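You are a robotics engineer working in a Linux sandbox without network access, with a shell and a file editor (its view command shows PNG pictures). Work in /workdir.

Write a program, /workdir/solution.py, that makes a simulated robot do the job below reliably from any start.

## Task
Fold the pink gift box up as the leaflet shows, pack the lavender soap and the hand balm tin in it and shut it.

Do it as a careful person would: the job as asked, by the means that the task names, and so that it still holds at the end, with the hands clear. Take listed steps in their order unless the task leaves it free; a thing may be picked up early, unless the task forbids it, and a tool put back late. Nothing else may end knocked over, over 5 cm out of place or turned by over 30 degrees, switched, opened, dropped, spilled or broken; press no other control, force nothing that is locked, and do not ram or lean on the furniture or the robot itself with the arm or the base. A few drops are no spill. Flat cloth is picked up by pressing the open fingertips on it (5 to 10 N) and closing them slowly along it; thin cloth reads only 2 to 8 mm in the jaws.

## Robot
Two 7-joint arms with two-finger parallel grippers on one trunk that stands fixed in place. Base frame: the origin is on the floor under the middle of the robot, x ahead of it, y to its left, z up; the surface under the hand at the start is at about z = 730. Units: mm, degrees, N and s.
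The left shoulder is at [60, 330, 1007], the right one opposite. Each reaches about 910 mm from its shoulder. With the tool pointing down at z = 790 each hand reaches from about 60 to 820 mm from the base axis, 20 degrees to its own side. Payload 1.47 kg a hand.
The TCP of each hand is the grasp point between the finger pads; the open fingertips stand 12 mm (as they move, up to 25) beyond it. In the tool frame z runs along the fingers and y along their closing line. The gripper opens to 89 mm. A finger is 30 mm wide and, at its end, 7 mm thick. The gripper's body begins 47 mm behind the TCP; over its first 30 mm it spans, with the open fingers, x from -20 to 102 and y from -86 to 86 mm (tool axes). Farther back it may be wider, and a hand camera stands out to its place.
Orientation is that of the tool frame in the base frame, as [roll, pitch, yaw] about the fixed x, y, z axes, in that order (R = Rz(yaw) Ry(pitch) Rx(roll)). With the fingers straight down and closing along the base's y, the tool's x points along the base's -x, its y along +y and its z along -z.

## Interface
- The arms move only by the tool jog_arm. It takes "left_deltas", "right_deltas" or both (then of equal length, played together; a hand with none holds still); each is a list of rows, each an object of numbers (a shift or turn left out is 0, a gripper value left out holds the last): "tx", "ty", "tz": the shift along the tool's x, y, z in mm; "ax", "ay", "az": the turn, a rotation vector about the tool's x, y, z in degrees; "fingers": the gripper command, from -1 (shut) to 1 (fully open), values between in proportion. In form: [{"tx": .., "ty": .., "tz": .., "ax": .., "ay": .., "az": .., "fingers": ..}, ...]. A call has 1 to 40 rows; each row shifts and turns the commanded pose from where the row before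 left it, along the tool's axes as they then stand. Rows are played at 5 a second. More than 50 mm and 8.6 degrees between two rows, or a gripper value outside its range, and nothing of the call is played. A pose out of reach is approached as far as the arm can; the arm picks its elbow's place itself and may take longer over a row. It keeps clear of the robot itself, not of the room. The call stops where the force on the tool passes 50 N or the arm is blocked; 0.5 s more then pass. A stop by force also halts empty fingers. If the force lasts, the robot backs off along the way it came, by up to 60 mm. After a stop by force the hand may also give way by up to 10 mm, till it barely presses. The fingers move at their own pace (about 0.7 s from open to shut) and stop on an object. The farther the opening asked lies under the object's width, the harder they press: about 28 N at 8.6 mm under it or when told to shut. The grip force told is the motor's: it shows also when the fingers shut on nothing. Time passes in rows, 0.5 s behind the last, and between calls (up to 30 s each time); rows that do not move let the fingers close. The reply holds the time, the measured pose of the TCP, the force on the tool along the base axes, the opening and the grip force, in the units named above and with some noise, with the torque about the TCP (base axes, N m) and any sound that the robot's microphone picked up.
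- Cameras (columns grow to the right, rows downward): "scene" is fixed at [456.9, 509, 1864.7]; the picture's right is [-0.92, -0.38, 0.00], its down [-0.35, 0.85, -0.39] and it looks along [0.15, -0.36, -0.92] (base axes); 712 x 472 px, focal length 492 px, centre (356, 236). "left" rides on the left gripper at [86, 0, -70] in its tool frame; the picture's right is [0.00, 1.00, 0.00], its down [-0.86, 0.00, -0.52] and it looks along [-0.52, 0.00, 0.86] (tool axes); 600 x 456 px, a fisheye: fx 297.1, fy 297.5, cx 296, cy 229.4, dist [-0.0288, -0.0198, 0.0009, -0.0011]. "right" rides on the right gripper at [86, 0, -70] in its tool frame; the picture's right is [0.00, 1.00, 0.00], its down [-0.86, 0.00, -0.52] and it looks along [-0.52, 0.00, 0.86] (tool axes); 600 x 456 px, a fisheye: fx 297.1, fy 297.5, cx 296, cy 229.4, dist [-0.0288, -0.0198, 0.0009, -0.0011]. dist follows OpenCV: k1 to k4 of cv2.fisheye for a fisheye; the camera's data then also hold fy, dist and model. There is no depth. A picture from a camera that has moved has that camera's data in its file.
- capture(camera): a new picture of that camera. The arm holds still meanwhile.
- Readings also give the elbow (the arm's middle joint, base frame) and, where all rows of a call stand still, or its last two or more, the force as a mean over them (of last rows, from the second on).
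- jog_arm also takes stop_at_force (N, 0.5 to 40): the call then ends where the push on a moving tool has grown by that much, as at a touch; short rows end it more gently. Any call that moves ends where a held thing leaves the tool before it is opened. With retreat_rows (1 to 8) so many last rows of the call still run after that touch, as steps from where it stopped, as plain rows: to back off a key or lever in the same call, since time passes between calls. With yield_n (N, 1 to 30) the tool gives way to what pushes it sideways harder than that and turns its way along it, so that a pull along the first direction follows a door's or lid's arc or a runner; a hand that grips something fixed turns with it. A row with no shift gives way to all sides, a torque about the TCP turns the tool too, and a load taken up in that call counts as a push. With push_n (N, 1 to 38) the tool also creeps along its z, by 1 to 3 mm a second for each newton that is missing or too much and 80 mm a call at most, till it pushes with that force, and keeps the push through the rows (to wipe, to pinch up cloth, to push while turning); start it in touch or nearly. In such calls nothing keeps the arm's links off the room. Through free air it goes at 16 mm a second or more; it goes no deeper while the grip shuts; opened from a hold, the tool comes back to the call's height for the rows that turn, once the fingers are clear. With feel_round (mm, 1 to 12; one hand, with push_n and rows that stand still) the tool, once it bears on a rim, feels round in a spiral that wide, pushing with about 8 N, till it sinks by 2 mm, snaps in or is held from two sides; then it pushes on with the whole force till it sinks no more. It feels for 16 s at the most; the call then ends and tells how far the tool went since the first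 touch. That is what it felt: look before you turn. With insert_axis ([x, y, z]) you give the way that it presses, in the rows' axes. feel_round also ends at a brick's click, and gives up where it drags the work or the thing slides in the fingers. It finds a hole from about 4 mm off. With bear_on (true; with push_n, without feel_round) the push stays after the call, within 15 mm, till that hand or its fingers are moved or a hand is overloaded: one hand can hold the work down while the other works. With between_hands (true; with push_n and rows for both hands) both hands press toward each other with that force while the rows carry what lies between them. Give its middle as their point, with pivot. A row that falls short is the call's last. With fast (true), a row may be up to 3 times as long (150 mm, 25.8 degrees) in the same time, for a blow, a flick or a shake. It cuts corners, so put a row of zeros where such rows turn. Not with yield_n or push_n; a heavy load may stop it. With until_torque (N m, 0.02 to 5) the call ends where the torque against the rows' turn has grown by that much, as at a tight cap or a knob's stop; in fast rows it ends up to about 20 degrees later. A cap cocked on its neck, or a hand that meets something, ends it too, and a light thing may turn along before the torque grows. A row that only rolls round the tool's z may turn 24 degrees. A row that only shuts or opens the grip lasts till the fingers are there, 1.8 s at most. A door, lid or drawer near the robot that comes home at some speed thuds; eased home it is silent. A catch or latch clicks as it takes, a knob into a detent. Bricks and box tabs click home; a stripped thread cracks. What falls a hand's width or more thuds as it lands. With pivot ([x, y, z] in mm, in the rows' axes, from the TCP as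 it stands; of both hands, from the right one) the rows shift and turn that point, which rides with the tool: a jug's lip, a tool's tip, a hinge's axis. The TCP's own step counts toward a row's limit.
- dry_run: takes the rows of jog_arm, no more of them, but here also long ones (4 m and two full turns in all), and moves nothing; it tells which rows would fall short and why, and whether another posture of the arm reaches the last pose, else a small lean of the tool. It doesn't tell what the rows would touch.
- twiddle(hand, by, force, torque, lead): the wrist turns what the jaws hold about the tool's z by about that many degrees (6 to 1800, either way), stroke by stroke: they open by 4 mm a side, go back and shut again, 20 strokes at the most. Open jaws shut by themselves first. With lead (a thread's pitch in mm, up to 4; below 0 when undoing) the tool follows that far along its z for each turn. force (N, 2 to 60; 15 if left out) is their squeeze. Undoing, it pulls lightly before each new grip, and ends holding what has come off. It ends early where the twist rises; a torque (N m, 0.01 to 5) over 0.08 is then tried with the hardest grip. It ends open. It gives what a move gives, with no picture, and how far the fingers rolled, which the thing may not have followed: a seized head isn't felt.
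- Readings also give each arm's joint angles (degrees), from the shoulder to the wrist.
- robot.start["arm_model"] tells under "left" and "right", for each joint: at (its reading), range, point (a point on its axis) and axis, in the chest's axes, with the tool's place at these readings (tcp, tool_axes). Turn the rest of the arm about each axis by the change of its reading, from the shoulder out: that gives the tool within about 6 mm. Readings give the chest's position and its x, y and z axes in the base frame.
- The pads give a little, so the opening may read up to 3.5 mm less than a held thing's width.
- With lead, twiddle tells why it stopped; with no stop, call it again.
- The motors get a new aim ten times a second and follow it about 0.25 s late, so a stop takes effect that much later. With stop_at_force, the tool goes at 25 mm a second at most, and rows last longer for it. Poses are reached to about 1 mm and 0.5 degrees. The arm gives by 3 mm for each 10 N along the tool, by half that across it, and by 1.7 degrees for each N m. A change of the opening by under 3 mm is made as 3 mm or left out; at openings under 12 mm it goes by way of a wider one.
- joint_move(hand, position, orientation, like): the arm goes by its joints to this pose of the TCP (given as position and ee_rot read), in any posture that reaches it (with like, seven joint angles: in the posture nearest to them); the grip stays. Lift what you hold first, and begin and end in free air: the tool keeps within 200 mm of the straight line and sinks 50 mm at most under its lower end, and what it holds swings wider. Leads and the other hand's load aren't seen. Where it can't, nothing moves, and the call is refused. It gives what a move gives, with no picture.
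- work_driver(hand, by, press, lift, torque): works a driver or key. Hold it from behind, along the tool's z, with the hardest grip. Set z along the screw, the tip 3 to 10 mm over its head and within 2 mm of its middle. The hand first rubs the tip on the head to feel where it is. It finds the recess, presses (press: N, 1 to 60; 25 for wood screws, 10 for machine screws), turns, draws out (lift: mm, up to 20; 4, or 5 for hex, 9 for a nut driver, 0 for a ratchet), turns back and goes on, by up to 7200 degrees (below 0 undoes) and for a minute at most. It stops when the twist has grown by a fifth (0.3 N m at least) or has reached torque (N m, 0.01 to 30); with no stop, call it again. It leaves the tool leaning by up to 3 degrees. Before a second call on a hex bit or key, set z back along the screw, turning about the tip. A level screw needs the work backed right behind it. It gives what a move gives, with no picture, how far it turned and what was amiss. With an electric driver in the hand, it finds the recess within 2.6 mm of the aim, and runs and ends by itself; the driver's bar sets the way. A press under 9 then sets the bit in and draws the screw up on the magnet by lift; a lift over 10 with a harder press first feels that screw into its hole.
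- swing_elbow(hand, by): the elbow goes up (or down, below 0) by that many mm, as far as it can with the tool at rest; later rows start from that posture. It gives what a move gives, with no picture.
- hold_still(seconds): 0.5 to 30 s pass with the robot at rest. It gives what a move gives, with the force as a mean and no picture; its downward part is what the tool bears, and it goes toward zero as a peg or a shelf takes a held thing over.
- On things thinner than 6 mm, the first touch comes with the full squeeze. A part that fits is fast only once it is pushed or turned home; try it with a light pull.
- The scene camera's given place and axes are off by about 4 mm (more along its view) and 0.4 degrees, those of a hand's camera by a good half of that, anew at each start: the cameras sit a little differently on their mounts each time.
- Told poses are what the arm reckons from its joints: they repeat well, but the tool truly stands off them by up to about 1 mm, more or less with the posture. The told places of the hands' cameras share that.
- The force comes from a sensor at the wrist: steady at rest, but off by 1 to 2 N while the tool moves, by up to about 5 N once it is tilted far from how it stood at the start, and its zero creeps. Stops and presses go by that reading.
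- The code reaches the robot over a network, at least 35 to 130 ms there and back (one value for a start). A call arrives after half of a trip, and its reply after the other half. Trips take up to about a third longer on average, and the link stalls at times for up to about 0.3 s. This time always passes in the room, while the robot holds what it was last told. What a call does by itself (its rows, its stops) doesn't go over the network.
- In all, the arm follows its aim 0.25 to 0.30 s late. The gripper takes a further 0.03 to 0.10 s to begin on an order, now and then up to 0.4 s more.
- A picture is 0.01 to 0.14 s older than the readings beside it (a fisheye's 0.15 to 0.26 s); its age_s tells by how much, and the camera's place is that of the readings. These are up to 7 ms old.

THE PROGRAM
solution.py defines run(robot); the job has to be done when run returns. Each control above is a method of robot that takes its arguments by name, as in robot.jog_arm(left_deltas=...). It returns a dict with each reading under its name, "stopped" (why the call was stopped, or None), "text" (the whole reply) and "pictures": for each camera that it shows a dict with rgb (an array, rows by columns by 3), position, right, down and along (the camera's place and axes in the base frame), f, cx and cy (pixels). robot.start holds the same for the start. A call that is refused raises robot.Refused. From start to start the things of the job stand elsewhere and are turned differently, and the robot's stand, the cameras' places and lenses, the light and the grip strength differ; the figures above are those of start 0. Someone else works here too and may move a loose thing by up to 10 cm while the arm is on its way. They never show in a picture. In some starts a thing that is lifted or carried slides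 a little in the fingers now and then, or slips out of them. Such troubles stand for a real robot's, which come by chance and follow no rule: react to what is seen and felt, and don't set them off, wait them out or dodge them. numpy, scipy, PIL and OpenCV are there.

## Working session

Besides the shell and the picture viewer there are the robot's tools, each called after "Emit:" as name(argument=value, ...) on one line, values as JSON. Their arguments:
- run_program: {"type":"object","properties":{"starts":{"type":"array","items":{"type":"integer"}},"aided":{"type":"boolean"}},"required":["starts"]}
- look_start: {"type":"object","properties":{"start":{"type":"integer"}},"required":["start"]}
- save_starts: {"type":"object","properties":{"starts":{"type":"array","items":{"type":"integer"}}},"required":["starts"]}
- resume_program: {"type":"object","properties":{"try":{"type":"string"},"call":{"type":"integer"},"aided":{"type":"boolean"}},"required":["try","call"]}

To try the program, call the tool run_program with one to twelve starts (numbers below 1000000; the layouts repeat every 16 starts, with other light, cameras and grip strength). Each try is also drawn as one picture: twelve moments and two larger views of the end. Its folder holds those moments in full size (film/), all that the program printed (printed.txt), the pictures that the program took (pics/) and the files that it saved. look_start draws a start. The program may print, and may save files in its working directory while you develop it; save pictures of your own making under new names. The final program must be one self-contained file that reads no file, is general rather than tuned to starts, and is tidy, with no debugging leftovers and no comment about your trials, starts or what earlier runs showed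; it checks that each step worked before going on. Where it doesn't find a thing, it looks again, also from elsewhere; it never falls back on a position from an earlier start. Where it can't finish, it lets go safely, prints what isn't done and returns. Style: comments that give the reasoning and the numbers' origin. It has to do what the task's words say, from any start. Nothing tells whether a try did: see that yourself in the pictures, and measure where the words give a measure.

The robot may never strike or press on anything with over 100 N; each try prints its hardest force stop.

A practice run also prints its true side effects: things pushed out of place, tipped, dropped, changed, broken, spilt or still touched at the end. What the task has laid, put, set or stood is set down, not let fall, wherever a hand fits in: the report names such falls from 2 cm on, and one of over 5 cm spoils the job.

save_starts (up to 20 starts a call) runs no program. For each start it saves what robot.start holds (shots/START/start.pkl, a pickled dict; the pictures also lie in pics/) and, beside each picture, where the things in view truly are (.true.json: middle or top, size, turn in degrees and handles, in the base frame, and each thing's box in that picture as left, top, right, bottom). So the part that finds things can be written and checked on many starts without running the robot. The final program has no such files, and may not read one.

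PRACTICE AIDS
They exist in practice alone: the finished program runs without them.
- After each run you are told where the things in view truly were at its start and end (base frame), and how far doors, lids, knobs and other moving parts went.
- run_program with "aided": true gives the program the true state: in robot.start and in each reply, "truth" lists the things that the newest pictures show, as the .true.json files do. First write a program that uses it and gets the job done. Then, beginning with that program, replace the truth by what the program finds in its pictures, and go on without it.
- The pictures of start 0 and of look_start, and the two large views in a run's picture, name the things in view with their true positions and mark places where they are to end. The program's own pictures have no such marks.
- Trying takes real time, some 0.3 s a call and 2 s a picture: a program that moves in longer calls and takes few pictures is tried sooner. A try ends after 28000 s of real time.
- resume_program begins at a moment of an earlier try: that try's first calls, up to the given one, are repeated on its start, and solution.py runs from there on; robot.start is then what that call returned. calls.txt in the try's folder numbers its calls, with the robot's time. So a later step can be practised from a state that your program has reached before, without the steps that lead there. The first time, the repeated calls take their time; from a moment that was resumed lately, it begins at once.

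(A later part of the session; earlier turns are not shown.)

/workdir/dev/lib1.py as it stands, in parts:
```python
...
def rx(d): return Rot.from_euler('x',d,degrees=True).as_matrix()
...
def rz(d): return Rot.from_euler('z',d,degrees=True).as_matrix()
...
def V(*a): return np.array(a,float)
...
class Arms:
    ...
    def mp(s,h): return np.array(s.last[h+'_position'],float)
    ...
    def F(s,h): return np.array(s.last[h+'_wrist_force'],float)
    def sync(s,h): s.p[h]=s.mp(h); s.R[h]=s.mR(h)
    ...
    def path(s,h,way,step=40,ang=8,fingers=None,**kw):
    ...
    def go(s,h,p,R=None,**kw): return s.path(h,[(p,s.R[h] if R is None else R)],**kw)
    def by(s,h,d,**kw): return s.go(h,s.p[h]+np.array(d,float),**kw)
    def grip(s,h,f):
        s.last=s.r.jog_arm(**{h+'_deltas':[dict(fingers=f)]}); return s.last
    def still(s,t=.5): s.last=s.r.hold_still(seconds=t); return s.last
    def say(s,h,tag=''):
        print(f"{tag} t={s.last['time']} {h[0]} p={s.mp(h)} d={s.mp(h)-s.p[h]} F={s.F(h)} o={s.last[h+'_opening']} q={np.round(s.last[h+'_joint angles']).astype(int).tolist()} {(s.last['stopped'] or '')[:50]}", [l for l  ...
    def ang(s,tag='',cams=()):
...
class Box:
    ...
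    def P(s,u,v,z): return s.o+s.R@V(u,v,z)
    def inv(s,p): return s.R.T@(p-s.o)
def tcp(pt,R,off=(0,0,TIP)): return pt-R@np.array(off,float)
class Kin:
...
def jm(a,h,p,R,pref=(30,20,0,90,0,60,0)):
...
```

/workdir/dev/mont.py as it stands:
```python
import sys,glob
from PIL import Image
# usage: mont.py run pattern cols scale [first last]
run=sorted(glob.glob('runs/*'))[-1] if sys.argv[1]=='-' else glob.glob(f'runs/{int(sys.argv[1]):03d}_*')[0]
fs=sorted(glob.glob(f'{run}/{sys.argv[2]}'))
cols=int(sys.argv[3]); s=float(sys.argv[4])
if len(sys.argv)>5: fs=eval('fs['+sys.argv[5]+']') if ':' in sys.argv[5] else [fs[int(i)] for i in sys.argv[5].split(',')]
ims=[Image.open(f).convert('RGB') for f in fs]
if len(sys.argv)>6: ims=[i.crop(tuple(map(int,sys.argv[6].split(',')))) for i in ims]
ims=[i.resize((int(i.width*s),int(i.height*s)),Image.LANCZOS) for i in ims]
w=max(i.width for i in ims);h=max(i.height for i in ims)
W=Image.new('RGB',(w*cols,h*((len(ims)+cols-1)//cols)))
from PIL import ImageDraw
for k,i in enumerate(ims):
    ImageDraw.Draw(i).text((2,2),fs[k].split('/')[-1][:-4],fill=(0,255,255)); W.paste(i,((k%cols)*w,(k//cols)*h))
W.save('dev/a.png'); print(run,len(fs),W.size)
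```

Emit:
run_program(starts=[5], aided=true)

```text
start 5: the program ran to its end; ended at 41 s after 28 calls; force stops 0; side effects: gift box is still touched; picture: runs/006_start5/film.png
truly, at the start (base frame, mm): pink gift box middle [568.0, 11.0, 731.0], turned -86.0 degrees; lavender soap middle [601.0, 408.0, 739.0], turned 7.0 degrees; pink gift box inside top [572.0, 11.0, 732.0], turned -86.0 degrees; hand balm tin middle [562.0, -248.0, 739.0], turned -109.0 degrees; pink gift box right front ear middle [496.0, -100.0, 731.0], turned to -0.0 degrees (shut 90.0, open 0.0); pink gift box right inner wall middle [581.0, -172.0, 731.0], turned to -0.0 degrees (shut 90.0, open 0.0); pink gift box right wall top middle [579.0, -139.0, 731.0], turned to -0.0 degrees (shut 90.0, open 0.0); pink gift box right outer wall middle [577.0, -106.0, 731.0], turned to -0.0 degrees (shut 90.0, open 0.0); pink gift box front wall middle [487.0, 5.0, 731.0], turned to 0.0 degrees (shut 90.0, open 0.0); pink gift box right back ear middle [656.0, -89.0, 731.0], turned to 0.0 degrees (shut 90.0, open 0.0); pink gift box left front ear middle [481.0, 111.0, 731.0], turned to -0.0 degrees (shut 90.0, open 0.0); pink gift box back wall middle [650.0, 16.0, 731.0], turned to -0.0 degrees (shut 90.0, open 0.0); pink gift box right lid wing middle [739.0, -78.0, 731.0], turned to 0.0 degrees (shut 90.0, open 0.0); pink gift box left outer wall middle [560.0, 128.0, 731.0], turned to -0.0 degrees (shut 90.0, open 0.0)
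truly, at the end (base frame, mm): pink gift box middle [570.0, 11.0, 731.0], turned -86.0 degrees; lavender soap middle [601.0, 408.0, 739.0], turned 7.0 degrees; pink gift box inside top [574.0, 11.0, 732.0], turned -86.0 degrees; hand balm tin middle [562.0, -248.0, 739.0], turned -109.0 degrees; pink gift box left outer wall middle [562.0, 127.0, 731.0], turned to 0.0 degrees (shut 90.0, open 0.0); pink gift box left back ear middle [643.0, 122.0, 731.0], turned to 0.0 degrees (shut 90.0, open 0.0); pink gift box left wall top middle [559.0, 161.0, 731.0], turned to -0.0 degrees (shut 90.0, open 0.0); pink gift box back wall middle [652.0, 17.0, 731.0], turned to -0.0 degrees (shut 90.0, open 0.0); pink gift box front wall middle [489.0, 5.0, 731.0], turned to 0.0 degrees (shut 90.0, open 0.0); pink gift box right front ear middle [498.0, -101.0, 731.0], turned to 0.0 degrees (shut 90.0, open 0.0); pink gift box left front ear middle [482.0, 110.0, 731.0], turned to 0.0 degrees (shut 90.0, open 0.0); pink gift box left inner wall middle [557.0, 193.0, 731.0], turned to -0.0 degrees (shut 90.0, open 0.0); pink gift box left lid wing middle [726.0, 123.0, 731.0], turned to 0.0 degrees (shut 90.0, open 0.0); pink gift box lid middle [733.0, 22.0, 731.0], turned to 0.0 degrees (shut 90.0, open 0.0); pink gift box right outer wall middle [579.0, -106.0, 731.0], turned to 0.0 degrees (shut 90.0, open 0.0); pink gift box right wall top middle [581.0, -139.0, 731.0], turned to -0.0 degrees (shut 90.0, open 0.0)
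truly, parts that move: pink gift box right front ear turns from 90 (shut) to 0 (open) degrees: -0 at the start, -0 to -0 on the way, 0 at the end; pink gift box right inner wall turns from 90 (shut) to 0 (open) degrees: -0 at the start, -0 to -0 on the way, -0 at the end; pink gift box right wall top turns from 90 (shut) to 0 (open) degrees: -0 at the start, -0 to -0 on the way, -0 at the end; pink gift box right outer wall turns from 90 (shut) to 0 (open) degrees: -0 at the start, -0 to -0 on the way, 0 at the end; pink gift box front wall turns from 90 (shut) to 0 (open) degrees: 0 at the start, 0 to 0 on the way, 0 at the end; pink gift box right back ear turns from 90 (shut) to 0 (open) degrees: 0 at the start, 0 to 0 on the way, 0 at the end; pink gift box left front ear turns from 90 (shut) to 0 (open) degrees: -0 at the start, -0 to -0 on the way, 0 at the end; pink gift box back wall turns from 90 (shut) to 0 (open) degrees: -0 at the start, -0 to -0 on the way, -0 at the end
 q=[7, 6, -6, 118, 42, 60, -17]  
hold t=17.8 l p=[584.1  81.9 753.6] d=[0.4 0.  4.1] F=[-3.3  1.3  8.2] o=0.0 q=[17, 36, 0, 110, 61, 37, -30]  
 t=19.3 r p=[446.  -42.5 874.9] d=[-0.7  0.1  0.1] F=[ 0.1 -0.2 -0.1] o=0.0 q=[26, 9, 11, 122, -2, 49, 125]  
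table t=22.9 r p=[446.  -42.8 754.1] d=[0. 0. 0.] F=[ 0.2 -0.1  0. ] o=0.0 q=[27, 24, 9, 126, -7, 31, 128] stopped in row 9 (right hand): the force on the to 
edge t=27.2 r p=[453.5 -42.1 754. ] d=[-0.1  0.   0. ] F=[0.  0.1 0.1] o=0.0 q=[27, 24, 9, 125, -7, 32, 127]  
[-118.2  -45.    24. ]
edge+1 t=29.0 r p=[454.3 -41.9 754.2] d=[-0.3  0.1  0.2] F=[-0.3 -0.1  0.1] o=0.0 q=[27, 24, 9, 124, -7, 32, 127]  
 [570.0, 11.0, 731.0] -86.0 0 bw=-0 fw=-0 lbe=0 lfe=0 liw=-0 llw=0 low=0 lwt=-0 lid=0 rfe=0 row=0 rwt=-0
2 t=29.8 r p=[454.5 -42.1 756. ] d=[-0.1 -0.1 -0.1] F=[ 0.1  0.  -0.1] o=0.0 q=[27, 24, 9, 124, -7, 32, 127]  
 [570.0, 11.0, 731.0] -86.0 0 bw=-0 fw=-0 lbe=0 lfe=0 liw=-0 llw=0 low=0 lwt=-0 lid=0 rfe=0 row=0 rwt=-0
5 t=30.8 r p=[454.1 -42.1 759.4] d=[-0.7 -0.1  0.1] F=[-0.2 -0.2 -0.2] o=0.0 q=[27, 24, 9, 124, -7, 32, 127]  
 [570.0, 11.0, 731.0] -86.0 0 bw=-0 fw=-0 lbe=0 lfe=0 liw=-0 llw=0 low=0 lwt=-0 lid=0 rfe=0 row=0 rwt=-0
10 t=31.8 r p=[455.1 -41.6 764.3] d=[-0.4  0.4 -0.3] F=[-0.1 -0.3 -0.3] o=0.0 q=[27, 23, 9, 124, -7, 33, 127]  
 [570.0, 11.0, 731.0] -86.0 0 bw=-0 fw=0 lbe=0 lfe=0 liw=-0 llw=0 low=0 lwt=-0 lid=0 rfe=0 row=0 rwt=-0
20 t=33.2 r p=[458.2 -42.4 774.9] d=[-0.1 -0.6  0. ] F=[ 0.1 -0.1  0.2] o=0.0 q=[27, 22, 9, 124, -6, 35, 126]  
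 [570.0, 11.0, 731.0] -86.0 0 bw=-0 fw=0 lbe=0 lfe=0 liw=-0 llw=0 low=0 lwt=-0 lid=0 rfe=0 row=0 rwt=-0
30 t=34.5 r p=[462.9 -41.7 785.2] d=[ 0.1 -0.2  0.7] F=[ 0.  -0.2 -0.3] o=0.0 q=[26, 21, 9, 123, -6, 36, 126]  
 [570.0, 11.0, 731.0] -86.0 0 bw=-0 fw=0 lbe=0 lfe=0 liw=-0 llw=0 low=0 lwt=-0 lid=0 rfe=0 row=0 rwt=-0
45 t=36.3 r p=[472.6 -40.9 797.8] d=[ 0.2 -0.1  0.7] F=[-0.1 -0.1 -0.1] o=0.0 q=[26, 21, 9, 120, -5, 39, 125]  
 [570.0, 11.0, 731.0] -86.0 0 bw=-0 fw=0 lbe=0 lfe=0 liw=-0 llw=0 low=0 lwt=-0 lid=0 rfe=0 row=0 rwt=-0
60 t=38.1 r p=[484.4 -40.1 806.7] d=[-0.6 -0.2 -0.1] F=[ 0.   0.  -0.3] o=0.0 q=[26, 21, 9, 118, -5, 41, 124]  
 [570.0, 11.0, 731.0] -86.0 0 bw=-0 fw=0 lbe=0 lfe=0 liw=-0 llw=0 low=0 lwt=-0 lid=0 rfe=0 row=0 rwt=-0
back t=41.1 r p=[450.  -42.7 806.4] d=[-0.1 -0.4 -0.4] F=[ 0.2  0.1 -0.2] o=0.0 q=[27, 17, 10, 125, -5, 39, 126]  
 [570.0, 11.0, 731.0] -86.0 0 bw=-0 fw=0 lbe=0 lfe=0 liw=-0 llw=0 low=0 lwt=-0 lid=0 rfe=0 row=0 rwt=-0
```

```bash
cd /workdir; cat dev/lib1.py > solution.py; cat >> solution.py <<'E'
def run(robot):
    a=Arms(robot); B=Box((568.3,11),4.0); L,R_='left','right'
    a.grip(L,-1); a.grip(R_,-1)
    RL=B.R@rx(-35)@rz(180)@D
    RR=B.R@rz(90)@D
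    jm(a,R_,V(450,-200,950),RR)
    jm(a,L,V(550,200,950),RL)
    a.go(L,tcp(B.P(20,55,15),RL),RL)
    a.by(L,V(0,0,-15),step=2,stop_at_force=2); a.by(L,V(-1.5,0,-9)); a.still(); a.say(L,'hold')
    a.go(R_,tcp(B.P(-125,-45,120),RR),RR)
    a.go(R_,tcp(B.P(-123,-45,6),RR),RR)
    a.by(R_,V(0,0,-15),step=1,stop_at_force=1.5)
    a.by(R_,V(0,0,.2)); 
    for i in range(12):
        a.by(R_,B.R@V(1,0,0)); print(B.inv(a.mp(R_)),a.F(R_),a.F(L),a.mp(L))
        if a.F(R_)[0]<-5: break
    a.still(3); print(B.inv(a.mp(R_)),a.F(R_),a.F(L),a.mp(L))
    p0=a.p[R_].copy()
    a.ang('',['scene'])
    def fw(): return [t['now'] for t in a.last['truth'] if 'front wall' in t['name']]
    for th in [2,5,10,20,30,45,60]:
        t=np.radians(th)
        a.go(R_,p0+B.R@V(61*(1-np.cos(t)),0,61*np.sin(t)),step=3); print(th,B.inv(a.mp(R_)),a.F(R_),fw())
    robot.capture(camera='left')
    p=a.p[R_].copy()
    a.by(R_,B.R@V(-35,0,0),step=10); a.still(1); a.say(R_,'back'); a.ang('',['scene'])
E
```

```text
(no output)
```

Emit:
run_program(starts=[5], aided=true)

```text
start 5: the program ran to its end; ended at 52 s after 37 calls; force stops 0; side effects: gift box is still touched; picture: runs/007_start5/film.png
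truly, at the start (base frame, mm): pink gift box middle [568.0, 11.0, 731.0], turned -86.0 degrees; lavender soap middle [601.0, 408.0, 739.0], turned 7.0 degrees; pink gift box inside top [572.0, 11.0, 732.0], turned -86.0 degrees; hand balm tin middle [562.0, -248.0, 739.0], turned -109.0 degrees; pink gift box right front ear middle [496.0, -100.0, 731.0], turned to -0.0 degrees (shut 90.0, open 0.0); pink gift box right inner wall middle [581.0, -172.0, 731.0], turned to -0.0 degrees (shut 90.0, open 0.0); pink gift box right wall top middle [579.0, -139.0, 731.0], turned to -0.0 degrees (shut 90.0, open 0.0); pink gift box right outer wall middle [577.0, -106.0, 731.0], turned to -0.0 degrees (shut 90.0, open 0.0); pink gift box front wall middle [487.0, 5.0, 731.0], turned to 0.0 degrees (shut 90.0, open 0.0); pink gift box right back ear middle [656.0, -89.0, 731.0], turned to 0.0 degrees (shut 90.0, open 0.0); pink gift box left front ear middle [481.0, 111.0, 731.0], turned to -0.0 degrees (shut 90.0, open 0.0); pink gift box back wall middle [650.0, 16.0, 731.0], turned to -0.0 degrees (shut 90.0, open 0.0); pink gift box right lid wing middle [739.0, -78.0, 731.0], turned to 0.0 degrees (shut 90.0, open 0.0); pink gift box left outer wall middle [560.0, 128.0, 731.0], turned to -0.0 degrees (shut 90.0, open 0.0)
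truly, at the end (base frame, mm): pink gift box middle [574.0, 12.0, 731.0], turned -84.0 degrees; pink gift box inside top [578.0, 12.0, 732.0], turned -84.0 degrees; hand balm tin middle [562.0, -248.0, 739.0], turned -109.0 degrees; pink gift box left outer wall middle [561.0, 128.0, 731.0], turned to 0.0 degrees (shut 90.0, open 0.0); pink gift box left back ear middle [642.0, 126.0, 731.0], turned to 0.0 degrees (shut 90.0, open 0.0); pink gift box left wall top middle [558.0, 161.0, 731.0], turned to -0.0 degrees (shut 90.0, open 0.0); pink gift box front wall middle [493.0, 3.0, 731.0], turned to 0.0 degrees (shut 90.0, open 0.0); pink gift box back wall middle [656.0, 21.0, 731.0], turned to -0.0 degrees (shut 90.0, open 0.0); pink gift box left front ear middle [483.0, 108.0, 731.0], turned to 0.0 degrees (shut 90.0, open 0.0); pink gift box right front ear middle [506.0, -102.0, 731.0], turned to 0.0 degrees (shut 90.0, open 0.0); pink gift box left inner wall middle [554.0, 194.0, 731.0], turned to -0.0 degrees (shut 90.0, open 0.0); pink gift box left lid wing middle [726.0, 130.0, 731.0], turned to 0.0 degrees (shut 90.0, open 0.0); pink gift box lid middle [736.0, 30.0, 731.0], turned to 0.0 degrees (shut 90.0, open 0.0); pink gift box right outer wall middle [587.0, -104.0, 731.0], turned to 0.0 degrees (shut 90.0, open 0.0); pink gift box right wall top middle [590.0, -137.0, 731.0], turned to 0.0 degrees (shut 90.0, open 0.0); pink gift box right back ear middle [665.0, -85.0, 731.0], turned to 0.0 degrees (shut 90.0, open 0.0)
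truly, parts that move: pink gift box right front ear turns from 90 (shut) to 0 (open) degrees: -0 at the start, -0 to -0 on the way, 0 at the end; pink gift box right inner wall turns from 90 (shut) to 0 (open) degrees: -0 at the start, -0 to -0 on the way, -0 at the end; pink gift box right wall top turns from 90 (shut) to 0 (open) degrees: -0 at the start, -0 to -0 on the way, 0 at the end; pink gift box right outer wall turns from 90 (shut) to 0 (open) degrees: -0 at the start, -0 to -0 on the way, 0 at the end; pink gift box front wall turns from 90 (shut) to 0 (open) degrees: 0 at the start, 0 to 0 on the way, 0 at the end; pink gift box right back ear turns from 90 (shut) to 0 (open) degrees: 0 at the start, 0 to 0 on the way, 0 at the end; pink gift box left front ear turns from 90 (shut) to 0 (open) degrees: -0 at the start, -0 to -0 on the way, 0 at the end; pink gift box back wall turns from 90 (shut) to 0 (open) degrees: -0 at the start, -0 to -0 on the way, -0 at the end
jm [ 16. -10.   2. 131.   0.  59. 104.] 0.0 t=8.3 r p=[ 450.  -199.9  950. ] d=[0. 0. 0.] F=[ 0.  -0.1 -0.1] o=0.0 q=[17, -10, 1, 131, 0, 59, 104]  
jm [ 13.   6. -12. 118.  43.  60. -18.] 0.0 t=12.0 l p=[549.9 199.9 950.1] d=[0. 0. 0.] F=[-0.6 -0.4  0.2] o=0.0 q=[7, 6, -6, 118, 42, 60, -17]  
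hold t=17.8 l p=[583.7  82.  753. ] d=[1.5 0.1 7.5] F=[-3.2  1.7 12.9] o=0.0 q=[17, 36, 0, 110, 62, 37, -30]  
[-122.1  -45.    24. ] [-0.1 -0.1 -0.2] [-1.2  0.4  2.8] [583.8  81.9 754. ]
[-120.9  -45.2   24.2] [ 0.  -0.2 -0.2] [-1.2  0.3  2.7] [583.8  81.9 754. ]
[-120.   -45.3   24.1] [-0.1 -0.2 -0.1] [-1.4  0.6  2.8] [583.8  81.9 754. ]
[-119.1  -45.7   24.2] [-0.1 -0.1 -0.2] [-1.3  0.4  2.7] [583.8  81.9 754. ]
[-118.1  -45.2   24.2] [-1.1 -0.7  0.3] [-0.6  0.4  2.6] [584.1  82.  754. ]
[-117.7  -45.2   23.9] [-1.1 -0.5 -0.2] [0.1 0.4 2.6] [584.3  82.1 754.1]
[-116.8  -45.5   24. ] [-1.4 -0.4  0. ] [0.6 0.2 2.8] [584.3  82.4 754.3]
[-116.   -45.2   24. ] [-1.9 -1.4  0. ] [0.8 0.6 2.9] [584.4  82.5 754.3]
[-115.1  -45.1   24. ] [-1.9 -1.6  0.2] [1.1 0.5 2.6] [584.4  82.6 754.3]
[-113.9  -45.    24. ] [-2.4 -1.9  0.6] [1.  0.5 2.6] [584.3  82.6 754.3]
[-112.3  -45.1   24.1] [-2.  -1.4 -0.1] [1.1 0.5 2.5] [584.3  82.7 754.3]
[-111.9  -45.4   24.1] [-1.7 -0.6 -0.3] [1.  0.7 2.9] [584.3  82.6 754.3]
[-111.9  -45.4   24.1] [-1.6 -1.1 -0.3] [0.8 0.7 3.1] [584.3  82.6 754.3]
 [574.0, 12.0, 731.0] -84.0 0 bw=-0 fw=0 lbe=0 lfe=0 liw=-0 llw=0 low=0 lwt=-0 lid=0 rfe=0 row=-0 rwt=0
2 [-110.9  -45.4   25.4] [-0.3  0.5  1.2] [0.0]
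5 [-111.7  -45.    29.1] [ 0.  -0.1 -0.1] [0.0]
10 [-110.4  -45.2   34.2] [ 0.1 -0.1 -0.2] [0.0]
20 [-107.3  -44.8   44.8] [ 0.1 -0.2 -0.2] [0.0]
30 [-102.7  -45.2   54.5] [ 0.1  0.  -0.1] [0.0]
45 [-93.6 -45.1  66.4] [ 0.   0.  -0.1] [0.0]
60 [-81.2 -45.1  75.9] [ 0.   0.  -0.1] [0.0]
back t=51.9 r p=[455.7 -42.2 806.3] d=[-0.2  0.6 -0.6] F=[0. 0. 0.] o=0.0 q=[27, 18, 10, 124, -5, 39, 126]  
 [574.0, 12.0, 731.0] -84.0 0 bw=-0 fw=0 lbe=0 lfe=0 liw=-0 llw=0 low=0 lwt=-0 lid=0 rfe=0 row=0 rwt=0
```

```bash
cd /workdir; cat dev/lib1.py > solution.py; cat >> solution.py <<'E'
def run(robot):
    a=Arms(robot); B=Box((568.3,11),4.0); L,R_='left','right'
    a.grip(L,0); a.grip(R_,-1)
    RL=B.R@rx(-30)@rz(90)@D
    RR=B.R@rz(90)@D
    jm(a,R_,V(450,-200,950),RR)
    jm(a,L,V(550,200,950),RL)
    a.go(L,tcp(B.P(10,30,15),RL),RL)
    a.by(L,V(0,0,-15),step=2,stop_at_force=2)
    try:
        a.last=robot.jog_arm(left_deltas=[{}]*5,push_n=20,bear_on=True,insert_axis=list(RL.T@V(0,0,-1)))
    except robot.Refused as e:
        print(e); a.last=robot.jog_arm(left_deltas=[{}]*5,push_n=20,bear_on=True)
    a.say(L,'hold')
    a.go(R_,tcp(B.P(-125,-45,120),RR),RR)
    a.go(R_,tcp(B.P(-121,-45,6),RR),RR)
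    a.by(R_,V(0,0,-15),step=1,stop_at_force=1.5)
    a.by(R_,V(0,0,.2)); 
    for i in range(8):
        a.by(R_,B.R@V(1,0,0)); print(B.inv(a.mp(R_)),a.F(R_),a.F(L),a.mp(L))
        if a.F(R_)[0]<-5: break
    a.still(3); print(B.inv(a.mp(R_)),a.F(R_),a.F(L),a.mp(L))
    p0=a.p[R_].copy()
    a.ang('',['scene'])
    def fw(): return [t['now'] for t in a.last['truth'] if 'front wall' in t['name']]
    for th in [2,5,10,20,30,45,60]:
        t=np.radians(th)
        a.go(R_,p0+B.R@V(61*(1-np.cos(t)),0,61*np.sin(t)),step=3); print(th,B.inv(a.mp(R_)),a.F(R_),fw())
    robot.capture(camera='left')
    p=a.p[R_].copy()
    a.by(R_,B.R@V(-35,0,0),step=10); a.still(1); a.say(R_,'back'); a.ang('',['scene'])
E
```

```text
(no output)
```

Emit:
run_program(starts=[5], aided=true)

```text
start 5: the program ran to its end; ended at 49 s after 32 calls; force stops 0; side effects: gift box is still touched; picture: runs/008_start5/film.png
truly, at the start (base frame, mm): pink gift box middle [568.0, 11.0, 731.0], turned -86.0 degrees; lavender soap middle [601.0, 408.0, 739.0], turned 7.0 degrees; pink gift box inside top [572.0, 11.0, 732.0], turned -86.0 degrees; hand balm tin middle [562.0, -248.0, 739.0], turned -109.0 degrees; pink gift box right front ear middle [496.0, -100.0, 731.0], turned to -0.0 degrees (shut 90.0, open 0.0); pink gift box right inner wall middle [581.0, -172.0, 731.0], turned to -0.0 degrees (shut 90.0, open 0.0); pink gift box right wall top middle [579.0, -139.0, 731.0], turned to -0.0 degrees (shut 90.0, open 0.0); pink gift box right outer wall middle [577.0, -106.0, 731.0], turned to -0.0 degrees (shut 90.0, open 0.0); pink gift box front wall middle [487.0, 5.0, 731.0], turned to 0.0 degrees (shut 90.0, open 0.0); pink gift box right back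 ear middle [656.0, -89.0, 731.0], turned to 0.0 degrees (shut 90.0, open 0.0); pink gift box left front ear middle [481.0, 111.0, 731.0], turned to -0.0 degrees (shut 90.0, open 0.0); pink gift box back wall middle [650.0, 16.0, 731.0], turned to -0.0 degrees (shut 90.0, open 0.0); pink gift box right lid wing middle [739.0, -78.0, 731.0], turned to 0.0 degrees (shut 90.0, open 0.0); pink gift box left outer wall middle [560.0, 128.0, 731.0], turned to -0.0 degrees (shut 90.0, open 0.0)
truly, at the end (base frame, mm): pink gift box middle [573.0, 11.0, 731.0], turned -85.0 degrees; pink gift box inside top [577.0, 11.0, 732.0], turned -85.0 degrees; hand balm tin middle [562.0, -248.0, 739.0], turned -109.0 degrees; pink gift box left outer wall middle [563.0, 127.0, 731.0], turned to 0.0 degrees (shut 90.0, open 0.0); pink gift box back wall middle [654.0, 17.0, 731.0], turned to 0.0 degrees (shut 90.0, open 0.0); pink gift box front wall middle [491.0, 4.0, 731.0], turned to 0.0 degrees (shut 90.0, open 0.0); pink gift box left back ear middle [644.0, 122.0, 731.0], turned to 0.0 degrees (shut 90.0, open 0.0); pink gift box right front ear middle [501.0, -101.0, 731.0], turned to 0.0 degrees (shut 90.0, open 0.0); pink gift box left wall top middle [560.0, 160.0, 731.0], turned to -0.0 degrees (shut 90.0, open 0.0); pink gift box left front ear middle [484.0, 109.0, 731.0], turned to 0.0 degrees (shut 90.0, open 0.0); pink gift box left inner wall middle [558.0, 193.0, 731.0], turned to -0.0 degrees (shut 90.0, open 0.0); pink gift box lid middle [735.0, 24.0, 731.0], turned to -0.0 degrees (shut 90.0, open 0.0); pink gift box right outer wall middle [582.0, -106.0, 731.0], turned to 0.0 degrees (shut 90.0, open 0.0); pink gift box right back ear middle [661.0, -88.0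, 731.0], turned to 0.0 degrees (shut 90.0, open 0.0); pink gift box left lid wing middle [727.0, 124.0, 731.0], turned to 0.0 degrees (shut 90.0, open 0.0); pink gift box right wall top middle [585.0, -139.0, 731.0], turned to 0.0 degrees (shut 90.0, open 0.0)
truly, parts that move: pink gift box right front ear turns from 90 (shut) to 0 (open) degrees: -0 at the start, -0 to -0 on the way, 0 at the end; pink gift box right inner wall turns from 90 (shut) to 0 (open) degrees: -0 at the start, -0 to -0 on the way, -0 at the end; pink gift box right wall top turns from 90 (shut) to 0 (open) degrees: -0 at the start, -0 to -0 on the way, 0 at the end; pink gift box right outer wall turns from 90 (shut) to 0 (open) degrees: -0 at the start, -0 to -0 on the way, 0 at the end; pink gift box front wall turns from 90 (shut) to 0 (open) degrees: 0 at the start, 0 to 8.6 on the way, 0 at the end; pink gift box right back ear turns from 90 (shut) to 0 (open) degrees: 0 at the start, 0 to 0 on the way, 0 at the end; pink gift box left front ear turns from 90 (shut) to 0 (open) degrees: -0 at the start, -0 to -0 on the way, 0 at the end; pink gift box back wall turns from 90 (shut) to 0 (open) degrees: -0 at the start, -0 to -0 on the way, 0 at the end
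jm [ 16. -10.   2. 131.   0.  59. 104.] 0.0 t=8.5 r p=[ 450.3 -199.7  949.8] d=[0. 0. 0.] F=[ 0.1 -0.2  0. ] o=0.0 q=[20, -10, -2, 131, -1, 59, 105]  
jm [  11.    5.   -8.  118.   37.   59. -103.] 0.0 t=13.8 l p=[550.3 199.9 949.4] d=[0. 0. 0.] F=[-0.2  0.2  0. ] o=44.8 q=[3, 6, 0, 118, 36, 58, -102]  
hold t=18.9 l p=[577.5  53.8 758.9] d=[ 2.2 -0.3 -0.9] F=[-6.4  3.7 21.5] o=46.9 q=[12, 35, 11, 110, 46, 30, -105]  
[-120.5  -45.8   24.4] [-0.1  0.  -0.3] [-6.2  3.2 20.2] [577.7  53.7 758.9]
[-118.6  -44.9   24. ] [ 0.  -0.1 -0.1] [-5.7  3.1 19.4] [577.7  53.7 758.9]
[-117.8  -45.1   24.7] [0. 0. 0.] [-6.   3.2 20. ] [577.7  53.7 758.9]
[-117.6  -45.3   23.9] [-1.4  0.1  0.3] [-6.   3.2 20.3] [577.7  53.7 758.9]
[-116.8  -45.5   23.9] [-2.5  0.1  0.2] [-4.9  2.8 19.5] [578.1  53.8 759. ]
[-116.   -45.6   24.2] [-3.3 -1.   0.4] [-4.2  2.8 19.1] [578.5  53.8 759. ]
[-115.8  -45.6   24.2] [-4.4 -1.3  1.2] [-4.2  2.7 18.9] [578.6  53.8 759. ]
[-115.   -45.9   23.8] [-4.4 -1.2  1.4] [-3.5  2.4 18.6] [579.1  53.8 759. ]
[-114.8  -45.9   23.8] [-4.4 -1.1  1.1] [-3.5  2.1 19.7] [578.9  53.7 758.9]
 [572.0, 11.0, 731.0] -85.0 0 bw=0 fw=0 lbe=0 lfe=0 liw=-0 low=0 lwt=0 lid=-0 rbe=0 rfe=0 row=-0 rwt=0
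2 [-114.7  -45.6   25.3] [-3.7 -0.7 -0.5] [1.0]
5 [-114.3  -45.8   28.5] [-3.1 -0.6 -0.6] [4.1]
10 [-113.8  -46.    33.3] [-2.5 -0.6 -1. ] [8.6]
20 [-109.5  -45.7   45. ] [-0.2 -0.2 -0.3] [0.0]
30 [-105.1  -45.4   54.6] [ 0.1 -0.2 -0.1] [0.0]
45 [-95.8 -46.3  66.4] [ 0.1 -0.1 -0.2] [0.0]
60 [-83.1 -45.9  76.3] [ 0.   0.  -0.1] [0.0]
back t=49.0 r p=[453.5 -42.1 806.1] d=[ 0.2  0.6 -1.1] F=[ 0.1 -0.1 -0.3] o=0.0 q=[29, 17, 7, 124, -4, 39, 125]  
 [573.0, 11.0, 731.0] -85.0 0 bw=0 fw=0 lbe=0 lfe=0 liw=-0 llw=0 low=0 lwt=-0 lid=-0 rbe=0 rfe=0 row=0
```

```bash
cd /workdir; cat >> dev/lib1.py <<'E'
def now(a,n): 
    r=[t['now'] for t in a.last.get('truth',[]) if t['name'].endswith(n)]
    return r[0] if r else None
def boxpose(a):
    T={t['name']:t for t in a.last['truth']}; b=T['pink gift box']; o=np.array(b['centre'][:2]); y=np.radians(b['yaw']+90)
    ref={'back wall':(51,0),'front wall':(-51,0),'left outer wall':(0,85.8),'right outer wall':(0,-85.8)}
    A=[(0,0)];Q=[o]
    for n,p in ref.items():
        if 'pink gift box '+n in T: A.append(p);Q.append(T['pink gift box '+n]['pivot'][:2])
    A=np.array(A,float)@[1,1j];Q=np.array(Q)@[1,1j]
    r=np.sum((Q-Q.mean())*np.conj(A-A.mean()))+5000*np.exp(1j*y); r/=abs(r); c=Q.mean()-r*A.mean()
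    return Box((c.real,c.imag),np.degrees(np.angle(r)))
def hold(a,h,n=25,side=(0,0,0)):
    R=a.R[h]; ax=list(R.T@V(0,0,-1))
    a.by(h,V(0,0,-15),step=2,stop_at_force=2)
    a.last=a.r.jog_arm(**{h+'_deltas':[{}]*3},push_n=n,bear_on=True,insert_axis=ax); a.say(h,'hold')
    for i in range(2):
        d=(a.F(h)-V(*side))/4; d[2]=0; t=R.T@d
        a.last=a.r.jog_arm(**{h+'_deltas':[dict(tx=t[0],ty=t[1],tz=t[2]),{},{}]},push_n=n,bear_on=True,insert_axis=ax); a.say(h,'hold')
    a.sync(h)
E
cat dev/lib1.py > solution.py; cat >> solution.py <<'E'
def run(robot):
    a=Arms(robot); B=Box((568.3,11),4.0); L,R_='left','right'
    a.grip(L,-.3); a.grip(R_,-1)
    RL=B.R@rx(-30)@rz(90)@D
    RR=B.R@rz(90)@D
    jm(a,R_,V(450,-200,950),RR)
    jm(a,L,V(550,200,950),RL)
    a.go(L,tcp(B.P(22,30,15),RL),RL)
    hold(a,L,28,(3,0,0))
    a.go(R_,tcp(B.P(-125,-35,120),RR),RR)
    a.go(R_,tcp(B.P(-121,-35,6),RR),RR)
    a.by(R_,V(0,0,-15),step=1,stop_at_force=1.5)
    a.by(R_,B.R@V(10,0,0),step=1,stop_at_force=2); 
    a.ang('',['scene'])
    ax=list(RR.T@B.R@V(1,0,0))
    def rep(t): print(t,B.inv(a.mp(R_)),a.F(R_),a.F(L),now(a,'front wall'),a.last['stopped'])
    a.last=robot.jog_arm(right_deltas=[{}]*3,push_n=9,insert_axis=ax); a.sync(R_); rep('pushed')
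    th=np.radians(np.arange(0,41,2.5)); pts=[a.p[R_]+B.R@V(61*(1-np.cos(t)),0,61*np.sin(t)) for t in th]
    a.path(R_,[(p,RR) for p in pts[1:]],push_n=9,insert_axis=ax); rep('lifted')
    robot.capture(camera='left')
    a.by(R_,B.R@V(-30,0,0),step=10); a.still(1); rep('back'); a.ang('',['scene'])
E
```

```text
(no output)
```

Emit:
run_program(starts=[5], aided=true)

```text
start 5: the program ran to its end; ended at 36 s after 20 calls; force stops 0; side effects: gift box is still touched; picture: runs/009_start5/film.png
truly, at the start (base frame, mm): pink gift box middle [568.0, 11.0, 731.0], turned -86.0 degrees; lavender soap middle [601.0, 408.0, 739.0], turned 7.0 degrees; pink gift box inside top [572.0, 11.0, 732.0], turned -86.0 degrees; hand balm tin middle [562.0, -248.0, 739.0], turned -109.0 degrees; pink gift box right front ear middle [496.0, -100.0, 731.0], turned to -0.0 degrees (shut 90.0, open 0.0); pink gift box right inner wall middle [581.0, -172.0, 731.0], turned to -0.0 degrees (shut 90.0, open 0.0); pink gift box right wall top middle [579.0, -139.0, 731.0], turned to -0.0 degrees (shut 90.0, open 0.0); pink gift box right outer wall middle [577.0, -106.0, 731.0], turned to -0.0 degrees (shut 90.0, open 0.0); pink gift box front wall middle [487.0, 5.0, 731.0], turned to 0.0 degrees (shut 90.0, open 0.0); pink gift box right back ear middle [656.0, -89.0, 731.0], turned to 0.0 degrees (shut 90.0, open 0.0); pink gift box left front ear middle [481.0, 111.0, 731.0], turned to -0.0 degrees (shut 90.0, open 0.0); pink gift box back wall middle [650.0, 16.0, 731.0], turned to -0.0 degrees (shut 90.0, open 0.0); pink gift box right lid wing middle [739.0, -78.0, 731.0], turned to 0.0 degrees (shut 90.0, open 0.0); pink gift box left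 outer wall middle [560.0, 128.0, 731.0], turned to -0.0 degrees (shut 90.0, open 0.0)
truly, at the end (base frame, mm): pink gift box middle [573.0, 11.0, 731.0], turned -85.0 degrees; pink gift box inside top [577.0, 11.0, 732.0], turned -85.0 degrees; hand balm tin middle [562.0, -248.0, 739.0], turned -109.0 degrees; pink gift box front wall middle [492.0, 3.0, 733.0], turned to 4.1 degrees (shut 90.0, open 0.0); pink gift box back wall middle [655.0, 18.0, 731.0], turned to 0.0 degrees (shut 90.0, open 0.0); pink gift box left outer wall middle [563.0, 127.0, 731.0], turned to 0.0 degrees (shut 90.0, open 0.0); pink gift box left back ear middle [644.0, 123.0, 731.0], turned to 0.0 degrees (shut 90.0, open 0.0); pink gift box right front ear middle [503.0, -102.0, 733.0], turned to 0.0 degrees (shut 90.0, open 0.0); pink gift box left wall top middle [560.0, 160.0, 731.0], turned to -0.0 degrees (shut 90.0, open 0.0); pink gift box left front ear middle [484.0, 109.0, 733.0], turned to 0.0 degrees (shut 90.0, open 0.0); pink gift box left inner wall middle [557.0, 193.0, 731.0], turned to -0.0 degrees (shut 90.0, open 0.0); pink gift box lid middle [736.0, 25.0, 731.0], turned to -0.0 degrees (shut 90.0, open 0.0); pink gift box right outer wall middle [584.0, -106.0, 731.0], turned to 0.0 degrees (shut 90.0, open 0.0); pink gift box left lid wing middle [727.0, 126.0, 731.0], turned to 0.0 degrees (shut 90.0, open 0.0); pink gift box right back ear middle [663.0, -87.0, 731.0], turned to 0.0 degrees (shut 90.0, open 0.0); pink gift box right wall top middle [587.0, -139.0, 731.0], turned to 0.0 degrees (shut 90.0, open 0.0)
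truly, parts that move: pink gift box right front ear turns from 90 (shut) to 0 (open) degrees: -0 at the start, -0 to -0 on the way, 0 at the end; pink gift box right inner wall turns from 90 (shut) to 0 (open) degrees: -0 at the start, -0 to -0 on the way, -0 at the end; pink gift box right wall top turns from 90 (shut) to 0 (open) degrees: -0 at the start, -0 to -0 on the way, 0 at the end; pink gift box right outer wall turns from 90 (shut) to 0 (open) degrees: -0 at the start, -0 to -0 on the way, 0 at the end; pink gift box front wall turns from 90 (shut) to 0 (open) degrees: 0 at the start, 0 to 4.1 on the way, 4.1 at the end; pink gift box right back ear turns from 90 (shut) to 0 (open) degrees: 0 at the start, 0 to 0 on the way, 0 at the end; pink gift box left front ear turns from 90 (shut) to 0 (open) degrees: -0 at the start, -0 to -0 on the way, 0 at the end; pink gift box back wall turns from 90 (shut) to 0 (open) degrees: -0 at the start, -0 to -0 on the way, 0 at the end
jm [ 16. -10.   2. 131.   0.  59. 104.] 0.0 t=8.1 r p=[ 450.3 -200.3  949.6] d=[0. 0. 0.] F=[ 0.   0.  -0.1] o=0.0 q=[20, -10, -2, 130, -1, 59, 105]  
jm [  11.    5.   -8.  118.   37.   59. -103.] 0.0 t=13.4 l p=[549.8 200.1 950.1] d=[0. 0. 0.] F=[-0.3 -0.3  0.1] o=30.8 q=[6, 5, -2, 118, 36, 58, -102]  
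hold t=18.9 l p=[589.4  54.6 760. ] d=[ 1.8 -0.3 -0.9] F=[-8.6  4.5 24.8] o=32.9 q=[18, 36, 4, 107, 50, 34, -107]  
hold t=20.0 l p=[589.1  54.7 760. ] d=[ 1.5 -0.2 -0.9] F=[-5.3  1.6 27.5] o=32.5 q=[18, 36, 4, 107, 50, 33, -107]  
hold t=21.2 l p=[588.5  54.6 760.1] d=[ 0.9 -0.3 -0.8] F=[-4.7  1.2 28.3] o=32.5 q=[18, 36, 4, 108, 50, 33, -108]  
 [570.0, 10.0, 731.0] -86.0 0 bw=0 fw=0 lbe=0 lfe=0 liw=-0 llw=0 low=0 lwt=-0 lid=-0 rbe=0 rfe=0 row=0
pushed [-116.9  -34.1   24. ] [-7.7 -1.5  3.2] [-4.5  0.9 27.7] 0.0 None
lifted [-78.7 -34.9  63.6] [ 0.   0.1 -0.2] [-2.   1.1 26.8] 4.1 None
back [-108.6  -34.8   63.1] [ 0.  -0.2 -0.3] [-2.1  1.2 26.9] 4.1 None
 [573.0, 11.0, 731.0] -85.0 0 bw=0 fw=4 lbe=0 lfe=0 liw=-0 llw=0 low=0 lwt=-0 lid=-0 rbe=0 rfe=0 row=0
```

```bash
cd /workdir; cat dev/lib1.py > solution.py; cat >> solution.py <<'E'
def run(robot):
    a=Arms(robot); L,R_='left','right'
    B=boxpose(a); RR=B.R@rz(90)@D
    def rep(t): print(t,B.inv(a.mp(R_)),a.last.get('right_mean force',a.F(R_)),now(a,'front wall'),a.last['stopped'])
    def tip(th,dep=7):
        t=np.radians(th)
        if th<=90: return V(-51-61*np.cos(t)-6,-35,max(.6,61*np.sin(t)-dep))
        return V(-51-50*np.cos(t)-1.5*np.sin(t)-6,-35,50*np.sin(t)-1.5*np.cos(t))
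    G=lambda q:(tcp(B.P(*q),RR),RR)
    a.path(R_,[G((-125,-35,40)),G((-125,-35,.6))],step=10)
    a.by(R_,B.R@V(10,0,0),step=1,stop_at_force=2); rep('edge')
    ax=list(RR.T@B.R@V(1,0,0))
    a.last=robot.jog_arm(right_deltas=[{}]*3,push_n=5,insert_axis=ax); a.sync(R_); rep('pushed')
    for th0 in(4,14,24,34):
        th=np.radians(np.arange(th0,th0+10.1,2.5)); pts=[a.p[R_]+B.R@V(61*(np.cos(th[0])-np.cos(t)),0,61*(np.sin(t)-np.sin(th[0]))) for t in th]
        a.path(R_,[(p,RR) for p in pts[1:]],push_n=5,insert_axis=ax); rep('lifted')
    a.by(R_,B.R@V(-25,0,0),step=10); a.still(1); rep('back')
    B=boxpose(a)
    for top in(60,90,110,130,150):
        t0=now(a,'front wall')
        q=tip(t0)
        a.path(R_,[G(q+V(-8,0,5)),G(q+V(-8,0,-8 if t0<60 else 0))],step=10)
        ths=np.linspace(t0,top,int((top-t0)/4)+2)
        a.path(R_,[G(tip(t,15 if t0<60 else 11)) for t in ths]); a.still(1); rep(f'at {top}')
        a.path(R_,[G(tip(t,11)+V(-3,0,0)) for t in np.linspace(top,top-55,8)]); rep('  rel'); a.still(3); rep('  +3s')
    a.still(30); rep('+30')
E
```

```text
(no output)
```

Emit:
resume_program(try="009_start5", call=20, aided=true)

```text
start 5: the program ran to its end; ended at 141 s after 35 calls; force stops 0; side effects: gift box is still touched; gift box front is still touched; picture: runs/010_start5/film.png
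truly, at the start (base frame, mm): pink gift box middle [568.0, 11.0, 731.0], turned -86.0 degrees; lavender soap middle [601.0, 408.0, 739.0], turned 7.0 degrees; pink gift box inside top [572.0, 11.0, 732.0], turned -86.0 degrees; hand balm tin middle [562.0, -248.0, 739.0], turned -109.0 degrees; pink gift box right front ear middle [496.0, -100.0, 731.0], turned to -0.0 degrees (shut 90.0, open 0.0); pink gift box right inner wall middle [581.0, -172.0, 731.0], turned to -0.0 degrees (shut 90.0, open 0.0); pink gift box right wall top middle [579.0, -139.0, 731.0], turned to -0.0 degrees (shut 90.0, open 0.0); pink gift box right outer wall middle [577.0, -106.0, 731.0], turned to -0.0 degrees (shut 90.0, open 0.0); pink gift box front wall middle [487.0, 5.0, 731.0], turned to 0.0 degrees (shut 90.0, open 0.0); pink gift box right back ear middle [656.0, -89.0, 731.0], turned to 0.0 degrees (shut 90.0, open 0.0); pink gift box left front ear middle [481.0, 111.0, 731.0], turned to -0.0 degrees (shut 90.0, open 0.0); pink gift box back wall middle [650.0, 16.0, 731.0], turned to -0.0 degrees (shut 90.0, open 0.0); pink gift box right lid wing middle [739.0, -78.0, 731.0], turned to 0.0 degrees (shut 90.0, open 0.0); pink gift box left outer wall middle [560.0, 128.0, 731.0], turned to -0.0 degrees (shut 90.0, open 0.0)
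truly, at the end (base frame, mm): pink gift box middle [582.0, 15.0, 731.0], turned -77.0 degrees; lavender soap middle [601.0, 408.0, 739.0], turned 7.0 degrees; pink gift box inside top [586.0, 16.0, 732.0], turned -77.0 degrees; hand balm tin middle [562.0, -248.0, 739.0], turned -109.0 degrees; pink gift box front wall middle [551.0, 8.0, 755.0], turned to 128.3 degrees (shut 90.0, open 0.0); pink gift box back wall middle [663.0, 33.0, 731.0], turned to 0.0 degrees (shut 90.0, open 0.0); pink gift box left outer wall middle [557.0, 129.0, 731.0], turned to 0.0 degrees (shut 90.0, open 0.0); pink gift box left front ear middle [527.0, 111.0, 754.0], turned to 0.0 degrees (shut 90.0, open 0.0); pink gift box left back ear middle [638.0, 136.0, 731.0], turned to 0.0 degrees (shut 90.0, open 0.0); pink gift box right front ear middle [574.0, -95.0, 754.0], turned to 0.0 degrees (shut 90.0, open 0.0); pink gift box left wall top middle [549.0, 162.0, 731.0], turned to -0.0 degrees (shut 90.0, open 0.0); pink gift box right outer wall middle [608.0, -99.0, 731.0], turned to -0.0 degrees (shut 90.0, open 0.0); pink gift box left inner wall middle [542.0, 193.0, 731.0], turned to -0.0 degrees (shut 90.0, open 0.0); pink gift box lid middle [741.0, 51.0, 731.0], turned to -0.0 degrees (shut 90.0, open 0.0); pink gift box left lid wing middle [720.0, 149.0, 731.0], turned to 0.0 degrees (shut 90.0, open 0.0); pink gift box right wall top middle [615.0, -132.0, 731.0], turned to 0.0 degrees (shut 90.0, open 0.0)
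truly, parts that move: pink gift box right front ear turns from 90 (shut) to 0 (open) degrees: -0 at the start, -0 to -0 on the way, 0 at the end; pink gift box right inner wall turns from 90 (shut) to 0 (open) degrees: -0 at the start, -0 to -0 on the way, -0 at the end; pink gift box right wall top turns from 90 (shut) to 0 (open) degrees: -0 at the start, -0 to -0 on the way, 0 at the end; pink gift box right outer wall turns from 90 (shut) to 0 (open) degrees: -0 at the start, -0 to -0 on the way, -0 at the end; pink gift box front wall turns from 90 (shut) to 0 (open) degrees: 0 at the start, 0 to 128.5 on the way, 128.3 at the end; pink gift box right back ear turns from 90 (shut) to 0 (open) degrees: 0 at the start, 0 to 0.1 on the way, 0.1 at the end; pink gift box left front ear turns from 90 (shut) to 0 (open) degrees: -0 at the start, -0 to -0 on the way, 0 at the end; pink gift box back wall turns from 90 (shut) to 0 (open) degrees: -0 at the start, -0 to -0 on the way, 0 at the end
edge [-119.4  -34.9   25.9] [-0.3 -0.2  0. ] 3.8 stopped in row 9 (right hand): the force on the tool changed by as much as was asked; the commanded pose now lies on the row's line, as far along as the tool got
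pushed [-118.6  -35.    24.7] [-3.79, -0.74, 0.33] 2.8 None
lifted [-117.4  -35.1   35.5] [-5.1 -1.2 -0.1] 12.7 None
lifted [-113.9  -35.1   45. ] [-3.4 -0.7 -0.5] 22.9 None
lifted [-108.6  -35.1   54.8] [-2.8 -0.7 -0.6] 34.4 None
lifted [-101.1  -35.1   64.1] [-2.4 -1.  -0.1] 45.5 None
back [-125.9  -35.    64.3] [0.04, -0.17, -0.04] 18.0 None
at 60 [-90.3 -34.7  67.3] [-11.84, -5.15, 12.95] 52.2 None
  rel [-120.   -35.2   25.2] [0.3 0.2 0.8] 6.6 None
  +3s [-120.3  -35.    25.6] [-0.1, 0.06, 0.01] 18.1 None
at 90 [-56.5 -35.5  70.7] [-1.28, -0.6, -0.5] 93.4 None
  rel [-109.6  -34.6   48.7] [ 0.   0.  -0.1] 48.5 None
  +3s [-109.7  -34.9   48.4] [-0.17, -0.03, -0.06] 48.5 None
at 110 [-44.3 -34.8  73.1] [-8.95, -2.1, 3.61] 102.1 None
  rel [-94.4 -34.9  64.1] [-0.4 -0.2  0.1] 100.5 None
  +3s [-94.5 -35.4  64. ] [0.03, -0.2, 0.05] 100.5 None
at 130 [-26.8 -33.6  68.1] [-6.11, -1.45, 8.36] 117.3 None
  rel [-75.4 -35.4  73.6] [ 0.  -0.2  0.3] 117.0 None
  +3s [-75.2 -35.7  73.3] [-0.1, -0.06, 0.25] 117.0 None
at 150 [-15.4 -33.   60. ] [-10.98, -2.9, 15.43] 128.5 None
  rel [-57.  -35.   75.1] [-0.2 -0.1  0.2] 128.4 None
  +3s [-56.7 -35.3  75. ] [-0.26, -0.1, 0.05] 128.4 None
+30 [-56.8 -35.3  75. ] [-0.28, -0.18, 0.1] 128.3 None
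```

```bash
cd /workdir
cat runs/010_start5/calls.txt | tr '\n' ';'
```

```text
1 1.2 s jog_arm;2 2.5 s jog_arm;3 8.1 s joint_move;4 13.4 s joint_move;5 16.0 s jog_arm;6 17.7 s jog_arm;7 18.9 s jog_arm;8 20.0 s jog_arm;9 21.2 s jog_arm;10 22.8 s jog_arm;11 24.0 s jog_arm;12 26.5 s jog_arm;13 27.6 s jog_arm;14 27.7 s capture;15 28.9 s jog_arm;16 32.6 s jog_arm;17 32.7 s capture;18 33.9 s jog_arm;19 35.4 s hold_still;20 35.5 s capture;21 37.3 s jog_arm;22 39.6 s jog_arm;23 40.8 s jog_arm;24 42.2 s jog_arm;25 43.6 s jog_arm;26 45.0 s jog_arm;27 46.3 s jog_arm;28 47.5 s jog_arm;29 49.0 s hold_still;30 50.6 s jog_arm;31 53.6 s jog_arm;32 55.2 s hold_still;33 57.4 s jog_arm;34 61.1 s hold_still;35 62.5 s jog_arm;36 66.9 s jog_arm;37 68.4 s hold_still;38 70.6 s jog_arm;39 74.1 s hold_still;40 75.7 s jog_arm;41 79.7 s jog_arm;42 81.2 s hold_still;43 83.4 s jog_arm;44 87.0 s hold_still;45 88.8 s jog_arm;46 91.1 s jog_arm;47 92.7 s hold_still;48 94.9 s jog_arm;49 98.4 s hold_still;50 100.0 s jog_arm;51 102.6 s jog_arm;52 104.2 s hold_still;53 106.5 s jog_arm;54 110.0 s hold_still;55 140.6 s hold_still;
```

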